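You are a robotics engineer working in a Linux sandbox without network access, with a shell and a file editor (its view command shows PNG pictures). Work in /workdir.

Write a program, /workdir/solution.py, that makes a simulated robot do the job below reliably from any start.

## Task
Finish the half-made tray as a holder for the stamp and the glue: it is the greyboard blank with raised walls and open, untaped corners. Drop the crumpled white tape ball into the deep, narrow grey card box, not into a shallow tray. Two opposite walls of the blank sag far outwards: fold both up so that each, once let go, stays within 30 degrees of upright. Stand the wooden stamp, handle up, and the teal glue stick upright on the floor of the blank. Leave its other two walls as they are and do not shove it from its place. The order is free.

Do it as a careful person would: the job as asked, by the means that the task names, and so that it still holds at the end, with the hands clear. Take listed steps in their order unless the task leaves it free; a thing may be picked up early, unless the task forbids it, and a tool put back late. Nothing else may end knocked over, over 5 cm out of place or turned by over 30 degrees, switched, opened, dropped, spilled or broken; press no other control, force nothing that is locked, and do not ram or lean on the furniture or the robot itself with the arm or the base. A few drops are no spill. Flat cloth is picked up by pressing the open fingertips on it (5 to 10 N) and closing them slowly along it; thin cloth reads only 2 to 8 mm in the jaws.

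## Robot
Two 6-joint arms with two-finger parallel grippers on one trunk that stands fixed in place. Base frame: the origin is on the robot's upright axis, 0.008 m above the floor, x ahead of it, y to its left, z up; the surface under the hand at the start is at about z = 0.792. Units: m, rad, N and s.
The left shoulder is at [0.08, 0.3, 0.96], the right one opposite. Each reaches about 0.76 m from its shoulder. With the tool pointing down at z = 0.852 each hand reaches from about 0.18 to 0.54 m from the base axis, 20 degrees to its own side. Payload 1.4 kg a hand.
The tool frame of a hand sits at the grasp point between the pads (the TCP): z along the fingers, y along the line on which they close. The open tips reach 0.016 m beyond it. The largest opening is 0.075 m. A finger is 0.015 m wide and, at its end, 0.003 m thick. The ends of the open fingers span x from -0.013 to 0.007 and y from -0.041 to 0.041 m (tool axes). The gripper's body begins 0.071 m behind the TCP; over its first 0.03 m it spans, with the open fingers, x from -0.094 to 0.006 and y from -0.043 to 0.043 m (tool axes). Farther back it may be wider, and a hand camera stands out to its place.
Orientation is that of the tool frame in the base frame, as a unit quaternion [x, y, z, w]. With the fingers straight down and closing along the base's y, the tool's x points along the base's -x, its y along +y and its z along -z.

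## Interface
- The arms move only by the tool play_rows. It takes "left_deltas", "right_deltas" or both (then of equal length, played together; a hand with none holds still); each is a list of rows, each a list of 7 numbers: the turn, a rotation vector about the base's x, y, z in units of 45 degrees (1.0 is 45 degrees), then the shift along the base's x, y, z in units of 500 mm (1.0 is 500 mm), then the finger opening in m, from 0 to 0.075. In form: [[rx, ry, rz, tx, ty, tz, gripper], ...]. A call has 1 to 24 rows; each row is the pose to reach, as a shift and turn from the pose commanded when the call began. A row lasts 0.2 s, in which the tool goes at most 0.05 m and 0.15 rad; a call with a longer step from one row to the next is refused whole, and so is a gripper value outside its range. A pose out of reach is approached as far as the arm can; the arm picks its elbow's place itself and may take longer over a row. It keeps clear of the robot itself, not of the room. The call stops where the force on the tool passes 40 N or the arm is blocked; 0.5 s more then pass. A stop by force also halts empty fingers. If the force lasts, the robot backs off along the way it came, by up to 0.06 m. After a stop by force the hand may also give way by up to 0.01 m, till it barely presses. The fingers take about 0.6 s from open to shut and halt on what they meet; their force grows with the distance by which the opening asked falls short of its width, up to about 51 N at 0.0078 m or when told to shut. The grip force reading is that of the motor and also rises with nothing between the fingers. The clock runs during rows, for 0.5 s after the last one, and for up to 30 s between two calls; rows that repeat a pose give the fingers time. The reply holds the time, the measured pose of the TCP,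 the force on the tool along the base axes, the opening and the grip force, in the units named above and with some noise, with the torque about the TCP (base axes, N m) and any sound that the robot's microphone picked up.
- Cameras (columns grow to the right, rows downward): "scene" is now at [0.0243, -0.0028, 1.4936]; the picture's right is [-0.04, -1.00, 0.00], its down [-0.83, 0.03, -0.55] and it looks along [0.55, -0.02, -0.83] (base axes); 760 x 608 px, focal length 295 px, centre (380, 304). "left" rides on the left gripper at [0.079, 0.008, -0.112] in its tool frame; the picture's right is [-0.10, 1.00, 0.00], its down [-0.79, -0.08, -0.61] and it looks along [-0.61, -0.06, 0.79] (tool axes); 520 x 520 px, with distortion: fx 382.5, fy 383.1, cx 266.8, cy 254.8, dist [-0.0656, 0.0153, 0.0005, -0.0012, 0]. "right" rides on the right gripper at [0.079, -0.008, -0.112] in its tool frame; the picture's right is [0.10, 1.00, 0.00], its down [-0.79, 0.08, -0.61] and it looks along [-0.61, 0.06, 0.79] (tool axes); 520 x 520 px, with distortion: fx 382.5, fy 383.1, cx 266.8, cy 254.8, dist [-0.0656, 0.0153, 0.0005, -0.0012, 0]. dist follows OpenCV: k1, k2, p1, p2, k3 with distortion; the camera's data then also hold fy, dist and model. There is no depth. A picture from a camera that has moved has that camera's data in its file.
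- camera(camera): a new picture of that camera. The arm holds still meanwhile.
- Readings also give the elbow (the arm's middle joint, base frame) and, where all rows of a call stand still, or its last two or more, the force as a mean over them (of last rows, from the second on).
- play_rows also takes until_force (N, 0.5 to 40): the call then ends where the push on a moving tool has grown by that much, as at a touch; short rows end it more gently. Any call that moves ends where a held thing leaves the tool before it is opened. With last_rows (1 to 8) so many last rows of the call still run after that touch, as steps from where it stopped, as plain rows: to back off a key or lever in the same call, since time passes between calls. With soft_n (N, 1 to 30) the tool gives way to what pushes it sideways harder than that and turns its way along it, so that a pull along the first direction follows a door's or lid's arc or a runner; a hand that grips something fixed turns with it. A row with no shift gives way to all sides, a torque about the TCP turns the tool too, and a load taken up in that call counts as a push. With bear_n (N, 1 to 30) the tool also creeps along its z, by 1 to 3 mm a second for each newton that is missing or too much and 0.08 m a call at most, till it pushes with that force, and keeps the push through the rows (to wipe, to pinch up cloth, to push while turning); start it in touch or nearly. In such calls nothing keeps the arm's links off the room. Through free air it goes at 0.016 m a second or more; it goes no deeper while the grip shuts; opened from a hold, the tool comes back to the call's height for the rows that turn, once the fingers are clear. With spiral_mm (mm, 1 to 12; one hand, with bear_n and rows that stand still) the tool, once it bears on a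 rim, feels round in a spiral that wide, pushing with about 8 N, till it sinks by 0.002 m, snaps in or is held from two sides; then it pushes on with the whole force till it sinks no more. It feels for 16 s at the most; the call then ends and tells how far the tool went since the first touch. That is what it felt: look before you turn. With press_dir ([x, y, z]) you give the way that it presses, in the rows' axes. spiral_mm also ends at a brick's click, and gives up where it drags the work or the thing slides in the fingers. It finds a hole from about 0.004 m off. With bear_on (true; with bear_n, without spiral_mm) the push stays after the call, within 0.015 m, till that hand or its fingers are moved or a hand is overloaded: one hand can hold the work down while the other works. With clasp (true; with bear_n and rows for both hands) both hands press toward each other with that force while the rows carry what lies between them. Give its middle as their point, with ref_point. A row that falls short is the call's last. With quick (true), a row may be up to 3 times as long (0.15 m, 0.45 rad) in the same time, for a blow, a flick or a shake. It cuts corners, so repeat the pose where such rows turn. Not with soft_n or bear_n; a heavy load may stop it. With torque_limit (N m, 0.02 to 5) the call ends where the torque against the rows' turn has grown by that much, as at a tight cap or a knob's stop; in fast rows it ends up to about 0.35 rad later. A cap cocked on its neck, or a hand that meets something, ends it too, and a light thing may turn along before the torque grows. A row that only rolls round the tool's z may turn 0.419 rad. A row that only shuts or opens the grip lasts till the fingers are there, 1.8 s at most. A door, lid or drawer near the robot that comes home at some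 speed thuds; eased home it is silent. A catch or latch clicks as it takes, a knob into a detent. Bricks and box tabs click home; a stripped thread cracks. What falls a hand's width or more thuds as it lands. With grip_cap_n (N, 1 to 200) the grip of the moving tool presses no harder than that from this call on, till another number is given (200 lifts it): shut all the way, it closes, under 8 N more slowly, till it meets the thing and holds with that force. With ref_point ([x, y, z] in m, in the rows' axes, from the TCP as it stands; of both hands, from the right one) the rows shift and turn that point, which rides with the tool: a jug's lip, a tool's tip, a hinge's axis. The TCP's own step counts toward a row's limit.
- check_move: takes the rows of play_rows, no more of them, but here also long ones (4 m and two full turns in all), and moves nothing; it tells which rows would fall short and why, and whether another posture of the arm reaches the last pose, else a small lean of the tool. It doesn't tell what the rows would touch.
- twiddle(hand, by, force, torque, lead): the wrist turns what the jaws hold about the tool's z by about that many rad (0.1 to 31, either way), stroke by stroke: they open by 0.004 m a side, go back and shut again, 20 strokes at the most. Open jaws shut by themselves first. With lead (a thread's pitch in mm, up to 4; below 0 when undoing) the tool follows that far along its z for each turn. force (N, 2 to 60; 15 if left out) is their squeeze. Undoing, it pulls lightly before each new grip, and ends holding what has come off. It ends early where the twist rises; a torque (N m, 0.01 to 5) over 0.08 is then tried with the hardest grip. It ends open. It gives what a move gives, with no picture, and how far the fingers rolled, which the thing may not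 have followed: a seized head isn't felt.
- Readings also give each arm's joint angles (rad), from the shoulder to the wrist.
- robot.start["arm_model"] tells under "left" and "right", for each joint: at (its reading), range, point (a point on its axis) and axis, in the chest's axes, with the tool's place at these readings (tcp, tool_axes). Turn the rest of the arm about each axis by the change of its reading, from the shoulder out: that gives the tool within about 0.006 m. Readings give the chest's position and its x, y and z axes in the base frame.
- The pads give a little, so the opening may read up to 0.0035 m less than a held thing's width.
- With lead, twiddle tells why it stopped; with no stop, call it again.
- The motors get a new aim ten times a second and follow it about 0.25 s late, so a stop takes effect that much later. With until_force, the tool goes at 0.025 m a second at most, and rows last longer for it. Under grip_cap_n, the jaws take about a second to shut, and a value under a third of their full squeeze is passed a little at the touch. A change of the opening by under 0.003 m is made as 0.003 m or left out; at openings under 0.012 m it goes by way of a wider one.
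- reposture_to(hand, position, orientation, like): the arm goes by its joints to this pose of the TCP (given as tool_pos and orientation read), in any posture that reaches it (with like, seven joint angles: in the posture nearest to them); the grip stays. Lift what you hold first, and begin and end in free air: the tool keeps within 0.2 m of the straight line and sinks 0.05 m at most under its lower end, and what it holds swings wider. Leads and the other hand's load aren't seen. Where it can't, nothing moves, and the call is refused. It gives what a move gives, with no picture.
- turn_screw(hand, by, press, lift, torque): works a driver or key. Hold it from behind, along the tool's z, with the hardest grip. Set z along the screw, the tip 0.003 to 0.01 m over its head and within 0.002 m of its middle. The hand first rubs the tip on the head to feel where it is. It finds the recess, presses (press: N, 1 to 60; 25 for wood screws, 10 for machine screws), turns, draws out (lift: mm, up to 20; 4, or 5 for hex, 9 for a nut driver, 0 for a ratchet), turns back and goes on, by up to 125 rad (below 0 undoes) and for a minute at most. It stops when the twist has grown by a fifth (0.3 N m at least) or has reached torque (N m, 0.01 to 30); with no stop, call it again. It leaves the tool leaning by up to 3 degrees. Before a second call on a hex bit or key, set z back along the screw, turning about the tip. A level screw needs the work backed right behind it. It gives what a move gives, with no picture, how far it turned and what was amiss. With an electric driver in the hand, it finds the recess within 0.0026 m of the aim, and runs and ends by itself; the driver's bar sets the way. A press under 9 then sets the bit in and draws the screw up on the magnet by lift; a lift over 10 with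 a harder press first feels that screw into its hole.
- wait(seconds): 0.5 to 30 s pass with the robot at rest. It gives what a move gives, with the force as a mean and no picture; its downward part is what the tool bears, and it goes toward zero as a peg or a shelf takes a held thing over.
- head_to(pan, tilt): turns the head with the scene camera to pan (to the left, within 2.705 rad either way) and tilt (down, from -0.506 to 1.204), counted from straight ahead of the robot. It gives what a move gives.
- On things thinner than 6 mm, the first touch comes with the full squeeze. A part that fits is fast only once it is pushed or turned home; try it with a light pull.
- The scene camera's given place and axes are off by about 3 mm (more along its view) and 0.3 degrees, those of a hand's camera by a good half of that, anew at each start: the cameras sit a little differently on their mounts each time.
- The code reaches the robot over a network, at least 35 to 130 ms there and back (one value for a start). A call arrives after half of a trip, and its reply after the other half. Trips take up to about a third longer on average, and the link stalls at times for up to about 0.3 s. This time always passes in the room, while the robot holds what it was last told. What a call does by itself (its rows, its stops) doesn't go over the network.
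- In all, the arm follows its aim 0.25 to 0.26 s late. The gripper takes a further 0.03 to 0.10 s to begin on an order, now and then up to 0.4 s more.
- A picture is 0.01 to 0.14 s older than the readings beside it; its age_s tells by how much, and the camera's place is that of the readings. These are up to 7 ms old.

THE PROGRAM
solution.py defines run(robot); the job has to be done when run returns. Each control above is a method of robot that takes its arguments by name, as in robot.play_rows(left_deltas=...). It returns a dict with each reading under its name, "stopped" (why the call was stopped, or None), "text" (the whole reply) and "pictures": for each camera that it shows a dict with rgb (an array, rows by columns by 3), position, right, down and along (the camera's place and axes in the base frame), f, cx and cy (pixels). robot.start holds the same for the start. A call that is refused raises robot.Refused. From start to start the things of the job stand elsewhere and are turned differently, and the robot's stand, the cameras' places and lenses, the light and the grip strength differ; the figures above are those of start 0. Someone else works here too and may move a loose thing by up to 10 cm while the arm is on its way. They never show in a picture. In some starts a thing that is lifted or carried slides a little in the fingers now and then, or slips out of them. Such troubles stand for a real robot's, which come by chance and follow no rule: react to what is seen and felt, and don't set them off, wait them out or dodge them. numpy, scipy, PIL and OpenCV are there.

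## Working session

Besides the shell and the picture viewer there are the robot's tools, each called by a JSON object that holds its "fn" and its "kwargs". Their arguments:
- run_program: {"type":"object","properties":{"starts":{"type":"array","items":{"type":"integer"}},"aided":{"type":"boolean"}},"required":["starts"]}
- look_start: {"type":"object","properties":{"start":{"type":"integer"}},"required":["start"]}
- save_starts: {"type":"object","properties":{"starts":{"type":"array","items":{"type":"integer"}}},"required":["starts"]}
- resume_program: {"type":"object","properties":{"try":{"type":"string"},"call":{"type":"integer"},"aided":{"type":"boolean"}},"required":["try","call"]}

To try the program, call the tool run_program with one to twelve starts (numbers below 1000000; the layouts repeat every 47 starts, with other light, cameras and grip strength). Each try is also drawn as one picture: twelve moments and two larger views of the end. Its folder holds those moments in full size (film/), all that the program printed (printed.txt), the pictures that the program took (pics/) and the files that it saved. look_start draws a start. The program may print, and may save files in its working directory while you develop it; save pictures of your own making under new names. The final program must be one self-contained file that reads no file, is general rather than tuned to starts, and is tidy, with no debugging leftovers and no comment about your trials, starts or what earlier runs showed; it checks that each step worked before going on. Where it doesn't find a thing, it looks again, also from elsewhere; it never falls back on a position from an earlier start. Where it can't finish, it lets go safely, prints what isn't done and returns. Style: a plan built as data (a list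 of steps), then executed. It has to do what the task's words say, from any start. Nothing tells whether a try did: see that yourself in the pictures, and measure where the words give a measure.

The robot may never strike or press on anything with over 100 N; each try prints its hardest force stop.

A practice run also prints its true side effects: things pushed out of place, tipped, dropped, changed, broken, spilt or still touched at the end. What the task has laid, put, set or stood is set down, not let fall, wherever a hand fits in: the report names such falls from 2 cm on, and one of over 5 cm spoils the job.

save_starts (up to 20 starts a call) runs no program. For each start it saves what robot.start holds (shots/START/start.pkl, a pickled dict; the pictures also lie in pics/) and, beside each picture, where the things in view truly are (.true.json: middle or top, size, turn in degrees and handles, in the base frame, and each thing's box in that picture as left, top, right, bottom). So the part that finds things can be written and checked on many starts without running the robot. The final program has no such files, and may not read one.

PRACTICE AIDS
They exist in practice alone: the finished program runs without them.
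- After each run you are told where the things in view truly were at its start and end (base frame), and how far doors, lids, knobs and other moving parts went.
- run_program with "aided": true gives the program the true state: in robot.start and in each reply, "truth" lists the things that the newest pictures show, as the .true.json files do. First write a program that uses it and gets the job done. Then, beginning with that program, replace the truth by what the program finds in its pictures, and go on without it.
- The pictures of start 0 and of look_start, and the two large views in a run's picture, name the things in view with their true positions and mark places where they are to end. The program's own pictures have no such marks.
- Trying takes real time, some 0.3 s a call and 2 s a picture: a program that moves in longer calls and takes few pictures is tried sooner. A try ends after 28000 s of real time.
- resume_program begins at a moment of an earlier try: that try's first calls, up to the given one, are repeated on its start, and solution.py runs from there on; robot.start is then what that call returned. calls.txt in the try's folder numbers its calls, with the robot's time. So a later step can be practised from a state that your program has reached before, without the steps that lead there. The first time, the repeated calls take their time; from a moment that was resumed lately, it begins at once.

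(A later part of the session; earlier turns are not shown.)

```bash
cd /workdir && cat eyes.py task.py dbg.py mk.sh
```

```text
from plan import *


# ------------------------------------------------------------------ looking

class Eyes:
    """Keeps what is known of the bench up to date with the cameras."""

    def __init__(self, robot, bench):
        self.robot, self.bench = robot, bench
        self.head = View(robot.start["pictures"]["scene"])
        self.table_measured = False

    def picture(self, camera):
        return View(self.robot.camera(camera=camera)["pictures"][camera], self.bench.known())

    def survey(self):
        """Find all things with the head camera, keeping closer measurements where they still hold."""
        bench = self.bench
        view = self.head = self.picture("scene")
        for thing in bench.things:
            view.others = bench.known()
            likeness = 0
            if thing.p is not None:
                likeness, seen, _ = view.find([thing], 0.018, doubts(thing, spin=0.05))
            thing.seen = likeness > thing.sure
            if not thing.seen:
                rival, seen, _ = view.find(self.guesses(thing), 0.07, doubts(thing, slide=0.1), 12)
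                if rival > max(thing.sure, likeness + 0.1):
                    thing.adopt(seen)
                    thing.seen = True

    def guesses(self, thing):
        bench, steps = self.bench, np.arange(-7, 8) * 0.12
        spots = np.array([(x, y, bench.table) for x in steps for y in steps])
        spots = spots[(norm(spots[:, :2]) > 0.34) & (norm(spots[:, :2]) < 0.9)
                      & (unit(spots * [1, 1, 0]) @ unit(self.head.R[:, 2] * [1, 1, 0]) > 0.6)]
        if thing is not bench.blank and bench.blank.p is not None:
            spots = spots[norm(spots - bench.blank.p) < 0.45]
        if thing is bench.ball:
            spots = [bench.blank.p + Z * bench.blank.card]
        return [guess for spot in spots for guess in thing.turned(spot)]

    def hand_view(self, arm):
        view = self.picture(arm.side)
        view.pose = arm.pose @ inv(arm.reading) @ view.pose
        view.mask([carried(arm.pose, solid) for solid in (*fingers(arm.opening), *skin(PLATE))], 6)
        return view

    def measure(self, arm):
        """Learn from the sight of the blank how the hand truly lies, and at first how high the table is."""
        bench, view = self.bench, self.hand_view(arm)
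        doubt = doubts(bench.blank, 3 * DEG, 4 * MM, spin=1.2 * DEG, slide=0.01, walls=0.05,
                       rise=0 if self.table_measured else 0.012)
        likeness, seen, true_view = view.find([bench.blank], 0.05, doubt, pivot=place(arm.pose))
        if likeness < seen.sure:
            raise Trouble(f"the {arm.side} hand does not see the blank")
        arm.correct(true_view.pose @ inv(view.pose) @ arm.pose)
        rise = seen.p[2] - bench.table
        for thing in bench.known():
            sight = thing.p - self.head.p
            thing.p = thing.p + sight * rise / sight[2]
        bench.blank.adopt(seen)
        bench.table, arm.measured, self.table_measured = seen.p[2], True, True

    def look(self, arm, target=None):
        """Measure the things in the hand's view, the target last, and how a held thing sits in the fingers."""
        view = first_view = self.hand_view(arm)
        if arm.held and arm.held is not self.bench.ball:
            doubt = doubts(arm.held, spin=0.1, slide=0.008, lean=0.2, rise=0.01)
            likeness, seen, _ = view.find([arm.held], 0.02, doubt)
            if likeness > seen.sure:
                arm.grasp = inv(seen.pose) @ arm.pose
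                arm.carry_along()
        if arm.held:
            view.mask(arm.held.hulls(), 8)
        for thing in [thing for thing in self.bench.known(arm.held, target) if view.shows(thing)] + [target]:
            if thing is None:
                break
            play = thing is not self.bench.ball
            doubt = doubts(thing, 0.7 * DEG * play, 3 * MM * play, walls=0.2)
            likeness, seen, true_view = view.find(thing.variants(), 0.03, doubt, 3, place(arm.pose))
            if likeness > seen.sure:
                thing.adopt(seen)
                view = true_view
            elif thing is target:
                raise Trouble(f"the {thing.name} is not where it was")
        arm.correct(view.pose @ inv(first_view.pose) @ arm.pose)
from eyes import *


# ------------------------------------------------------------------ working

class Worker:
    def __init__(self, robot):
        self.bench = Bench()
        self.eyes = Eyes(robot, self.bench)
        self.arms = [Arm(robot, "left"), Arm(robot, "right")]
        self.busy = None

    def begin(self):
        for arm in self.arms:
            arm.follow([arm.joints + [0, -0.2, 0, 0, 0, 0]], STEADY)
            self.park(arm)
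        self.eyes.survey()

    def park(self, arm):
        head = self.eyes.head
        work = head.p + head.R[:, 2] * (TABLE - head.p[2]) / head.R[2, 2] - arm.linkage.origin
        yaw = bearing(work) + np.sign(arm.linkage.origin[1]) * 85 * DEG
        arm.follow(self.bench.route(arm, [yaw, -0.25, 1.75, 1.25, 0, 0]), FAST)

    def take_turn(self, arm):
        """Let only this arm, or none, be over the work."""
        if self.busy and self.busy is not arm:
            self.park(self.busy)
        self.busy = arm

    def travel(self, arm, goal, opening=None):
        self.take_turn(arm)
        arm.follow(self.bench.route(arm, arm.reach(goal)), 0.03 if arm.held else FAST, opening)
        self.check_hold(arm)

    def check_hold(self, arm):
        if arm.held and not -0.012 < arm.opening - arm.held.width < 0.012:
            thing, arm.held = arm.held, None
            raise Trouble(f"the {thing.name} is not in the fingers")

    def inspect(self, arm, thing, like=None):
        """Bring the hand to where it sees the thing well, and look."""
        if not arm.measured:
            self.travel(arm, self.bench.viewpoint(arm, self.bench.blank), WIDE)
            self.eyes.measure(arm)
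        self.travel(arm, self.bench.viewpoint(arm, thing, like), None if arm.held else WIDE)
        self.eyes.look(arm, thing)

    def choose(self, arms, way, what):
        ways = [way(arm) for arm in arms]
        best = np.argmin([found[0] for found in ways])
        if ways[best][1] is None:
            raise Trouble(f"no way to {what}")
        return arms[best], *ways[best][1:]

    def pick(self, thing, targets):
        def way(arm):
            return self.bench.way_to_move(arm, thing, targets(thing))

        arm, grasp, _ = self.choose(self.arms, way, f"move the {thing.name}")
        self.inspect(arm, thing, thing.pose @ grasp)
        _, grasp, _ = self.choose([arm], way, f"move the {thing.name}")
        self.travel(arm, thing.pose @ grasp @ BACK, thing.gape)
        self.eyes.look(arm, thing)
        arm.move(thing.pose @ grasp, exact=True)
        arm.grip(0, thing.squeeze)
        grasp = inv(thing.pose) @ arm.pose
        arm.held, arm.grasp = thing, grasp @ pose(Y * carried(inv(grasp), Z * thing.hold)[0])
        self.check_hold(arm)
        arm.move(pose(Z * LIFT) @ arm.pose)
        self.check_hold(arm)
        return arm

    def put(self, arm, where, targets):
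        thing = arm.held

        def way(arm):
            return self.bench.way_to_put(arm, thing, arm.grasp[None], np.zeros(1), *targets(thing))

        target = self.choose([arm], way, f"put the {thing.name} down")[2]
        self.inspect(arm, where, target @ arm.grasp)
        target = inv(where.pose) @ self.choose([arm], way, f"put the {thing.name} down")[2]
        self.travel(arm, pose(Z * LIFT) @ where.pose @ target @ arm.grasp)
        self.eyes.look(arm)
        arm.move(pose(Z * 12 * MM) @ where.pose @ target @ arm.grasp)
        arm.move(pose(-Z * 1 * MM) @ where.pose @ target @ arm.grasp, SLOW)
        self.check_hold(arm)
        self.eyes.look(arm)
        arm.held = None
        arm.grip(thing.release)
        thing.pose = where.pose @ target
        if thing is self.bench.ball:
            thing.pose = pose(where.p + Z * 2 * MM)
        arm.move(arm.pose @ BACK)

    def bin_ball(self):
        bench = self.bench
        self.put(self.pick(bench.ball, bench.targets_in_box), bench.box, bench.targets_in_box)

    def stand(self, name):
        bench = self.bench
        thing = getattr(bench, name)
        arm = self.pick(thing, bench.targets_in_blank)
        self.put(arm, bench.blank, bench.targets_in_blank)
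        self.inspect(arm, thing, arm.pose)

    def fold(self, k):
        blank, out = self.bench.blank, circle(k * np.pi / 2)

        def way(arm):
            return self.bench.way_to_fold(arm, k)

        def at(outwards, upwards):
            return blank.pose @ pose((out * outwards + Z * upwards) * MM) @ pinch

        arm, pinch = self.choose(self.arms, way, "fold the wall")
        self.inspect(arm, blank, at(0, 0))
        _, pinch = self.choose([arm], way, "fold the wall")
        self.travel(arm, at(16, 42), 0.05)
        self.eyes.look(arm, blank)
        arm.grip(FOLD_GAPE, FULL_GRIP)
        arm.move(at(16, 25))
        arm.move(at(16, 0), SLOW, exact=True)
        arm.grip(0.022)
        keys = np.array([(15, 4, 16), (12.4, 8, 11), (6.6, 11.4, 6), (0, 12.6, 0)])
        try:
            arm.follow([arm.reach(at(o, u)) for o, u, _ in keys], SLOW, keys[:, 2] * MM)
        except Trouble as trouble:
            print(trouble)
        arm.grip(0)
        arm.move(at(0, 12.6), SLOW)
        arm.follow([arm.reach(at(0, 12.6)), arm.reach(at(4, 12.6))], STEADY, [0.016, 0.028])
        arm.move(at(4, 48))
        blank.walls = np.where(np.arange(4) == k, 75 * DEG, blank.walls)
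        self.inspect(arm, blank, arm.pose)


PLAN = [("bin_ball",), ("fold", 3), ("fold", 1), ("stand", "stamp"), ("stand", "glue")]


def run(robot):
    worker = Worker(robot)
    worker.begin()
    for skill, *arguments in PLAN:
        for attempt in range(2):
            try:
                getattr(worker, skill)(*arguments)
                break
            except Trouble as trouble:
                print(skill, arguments, trouble)
                if any(arm.held for arm in worker.arms):
                    return
            finally:
                worker.take_turn(None)
                worker.eyes.survey()
import pickle, time, functools, traceback
np.set_printoptions(precision=1, suppress=True, linewidth=220)
_NAMES = {'blank': 'greyboard blank', 'box': 'deep card box', 'stamp': 'lot stamp', 'glue': 'glue stick', 'ball': 'crumpled tape ball'}
_S = {'n': 0, 'truth': {}, 'walls': [], 'finds': [], 'pic': None}
def say(*a): print(f"[{_S['n']}]", *a, file=open('out.txt', 'a'))
def _tr(name):
    t = _S['truth'].get(_NAMES[name])
    return t and f"true {np.array(t['centre'])/MM} y{t['yaw']:.0f} t{t['tilt']}"
class _Robot:
    def __init__(s, r): s.r = r; s.start = r.start; s.Refused = r.Refused; s.note(r.start)
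    def note(s, rep):
        if 'truth' in rep:
            _S['truth'] = {t['name']: t for t in rep['truth']}
            _S['walls'] = [t['now'] for t in rep['truth'] if t['name'] == 'blank wall']
    def __getattr__(s, k):
        def f(**kw):
            rep = getattr(s.r, k)(**kw); _S['n'] += 1; s.note(rep)
            if k == 'camera': _S['k'] = _S.get('k', -1) + 1; _S['pic'] = (_S['k'], _S['n'], kw['camera'])
            if k == 'play_rows':
                sd = 'left' if 'left_deltas' in kw else 'right'
                say('    rows', sd, len(kw[sd + '_deltas']), 't', rep['t'], np.array(rep[sd + '_tool_pos']) / MM, 'open', rep[sd + '_opening'], rep[sd + '_finger_force'], 'F', rep[sd + '_ft_force'], rep['stopped'] or '', [rep[q] for q in rep if 'sound' in q or 'hear' in q] or '', _tr(_S.get('watch', 'blank')) or '', _S['walls'] if _S.get('watch') == 'blank' else '')
            return rep
        return f
_find = View.find
def _dfind(self, guesses, reach, doubt, tries=1, pivot=np.zeros(3)):
    t0 = time.process_time(); r = _find(self, guesses, reach, doubt, tries, pivot); th = r[1]
    t = _S['truth'].get(_NAMES.get(th.name)); g = guesses[0]
    say(f'  find {th.name} x{len(guesses)} {r[0]:.2f} at', th.middle / MM, 'moved', (th.middle - g.middle) / MM, f'lean {th.lean/DEG:.0f}', th.walls / DEG if len(th.walls) else '',
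        f"err {((th.p if th.name == 'blank' else th.middle) - t['centre']) / MM} tilt {t['tilt']}" if t else '', f'{time.process_time()-t0:.1f}s')
    px = r[2].trace(th)[1]
    _S['finds'].append((_S['pic'], th.name, r[0], px, r[2].pick(r[2].free, px)))
    return r
View.find = _dfind
def _wrap(cls, name, watch=None):
    f = getattr(cls, name)
    def g(self, *a, **k):
        say(name, *[getattr(x, 'side', getattr(x, 'name', x if isinstance(x, (int, str)) else '')) for x in a])
        if watch: _S['watch'] = watch(a)
        try: r = f(self, *a, **k)
        except Trouble as e:
            if not hasattr(e, 'told'): e.told = 1; say('TROUBLE', e)
            raise
        if cls is Eyes and a and isinstance(a[0], Arm): say('  arm', a[0].offset / MM, turn_vector(a[0].twist[:3, :3]) / DEG, f'table {self.bench.table/MM:.1f}')
        if name == 'choose': say('  chose', r[0].side)
        return r
    setattr(cls, name, g)
for _n in ('survey', 'measure', 'look'): _wrap(Eyes, _n)
for _n in ('put', 'choose', 'park'): _wrap(Worker, _n)
_wrap(Worker, 'pick', lambda a: a[0].name); _wrap(Worker, 'fold', lambda a: 'blank')
_run = run
def run(robot):
    t0 = time.process_time()
    try: _run(_Robot(robot))
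    except BaseException: say(traceback.format_exc()); raise
    finally:
        say('cpu', time.process_time() - t0); pickle.dump(_S['finds'], open('finds.pkl', 'wb'))
#!/bin/bash
# usage: mk.sh files...
cd /workdir
for f in "$@"; do sed '/^if __name__/,$d' $f | grep -v -E '^from (base|kin|vis|vision|motion|plan|eyes|task) import' ; done > solution.py
python3 -m py_compile solution.py && wc -l solution.py
```

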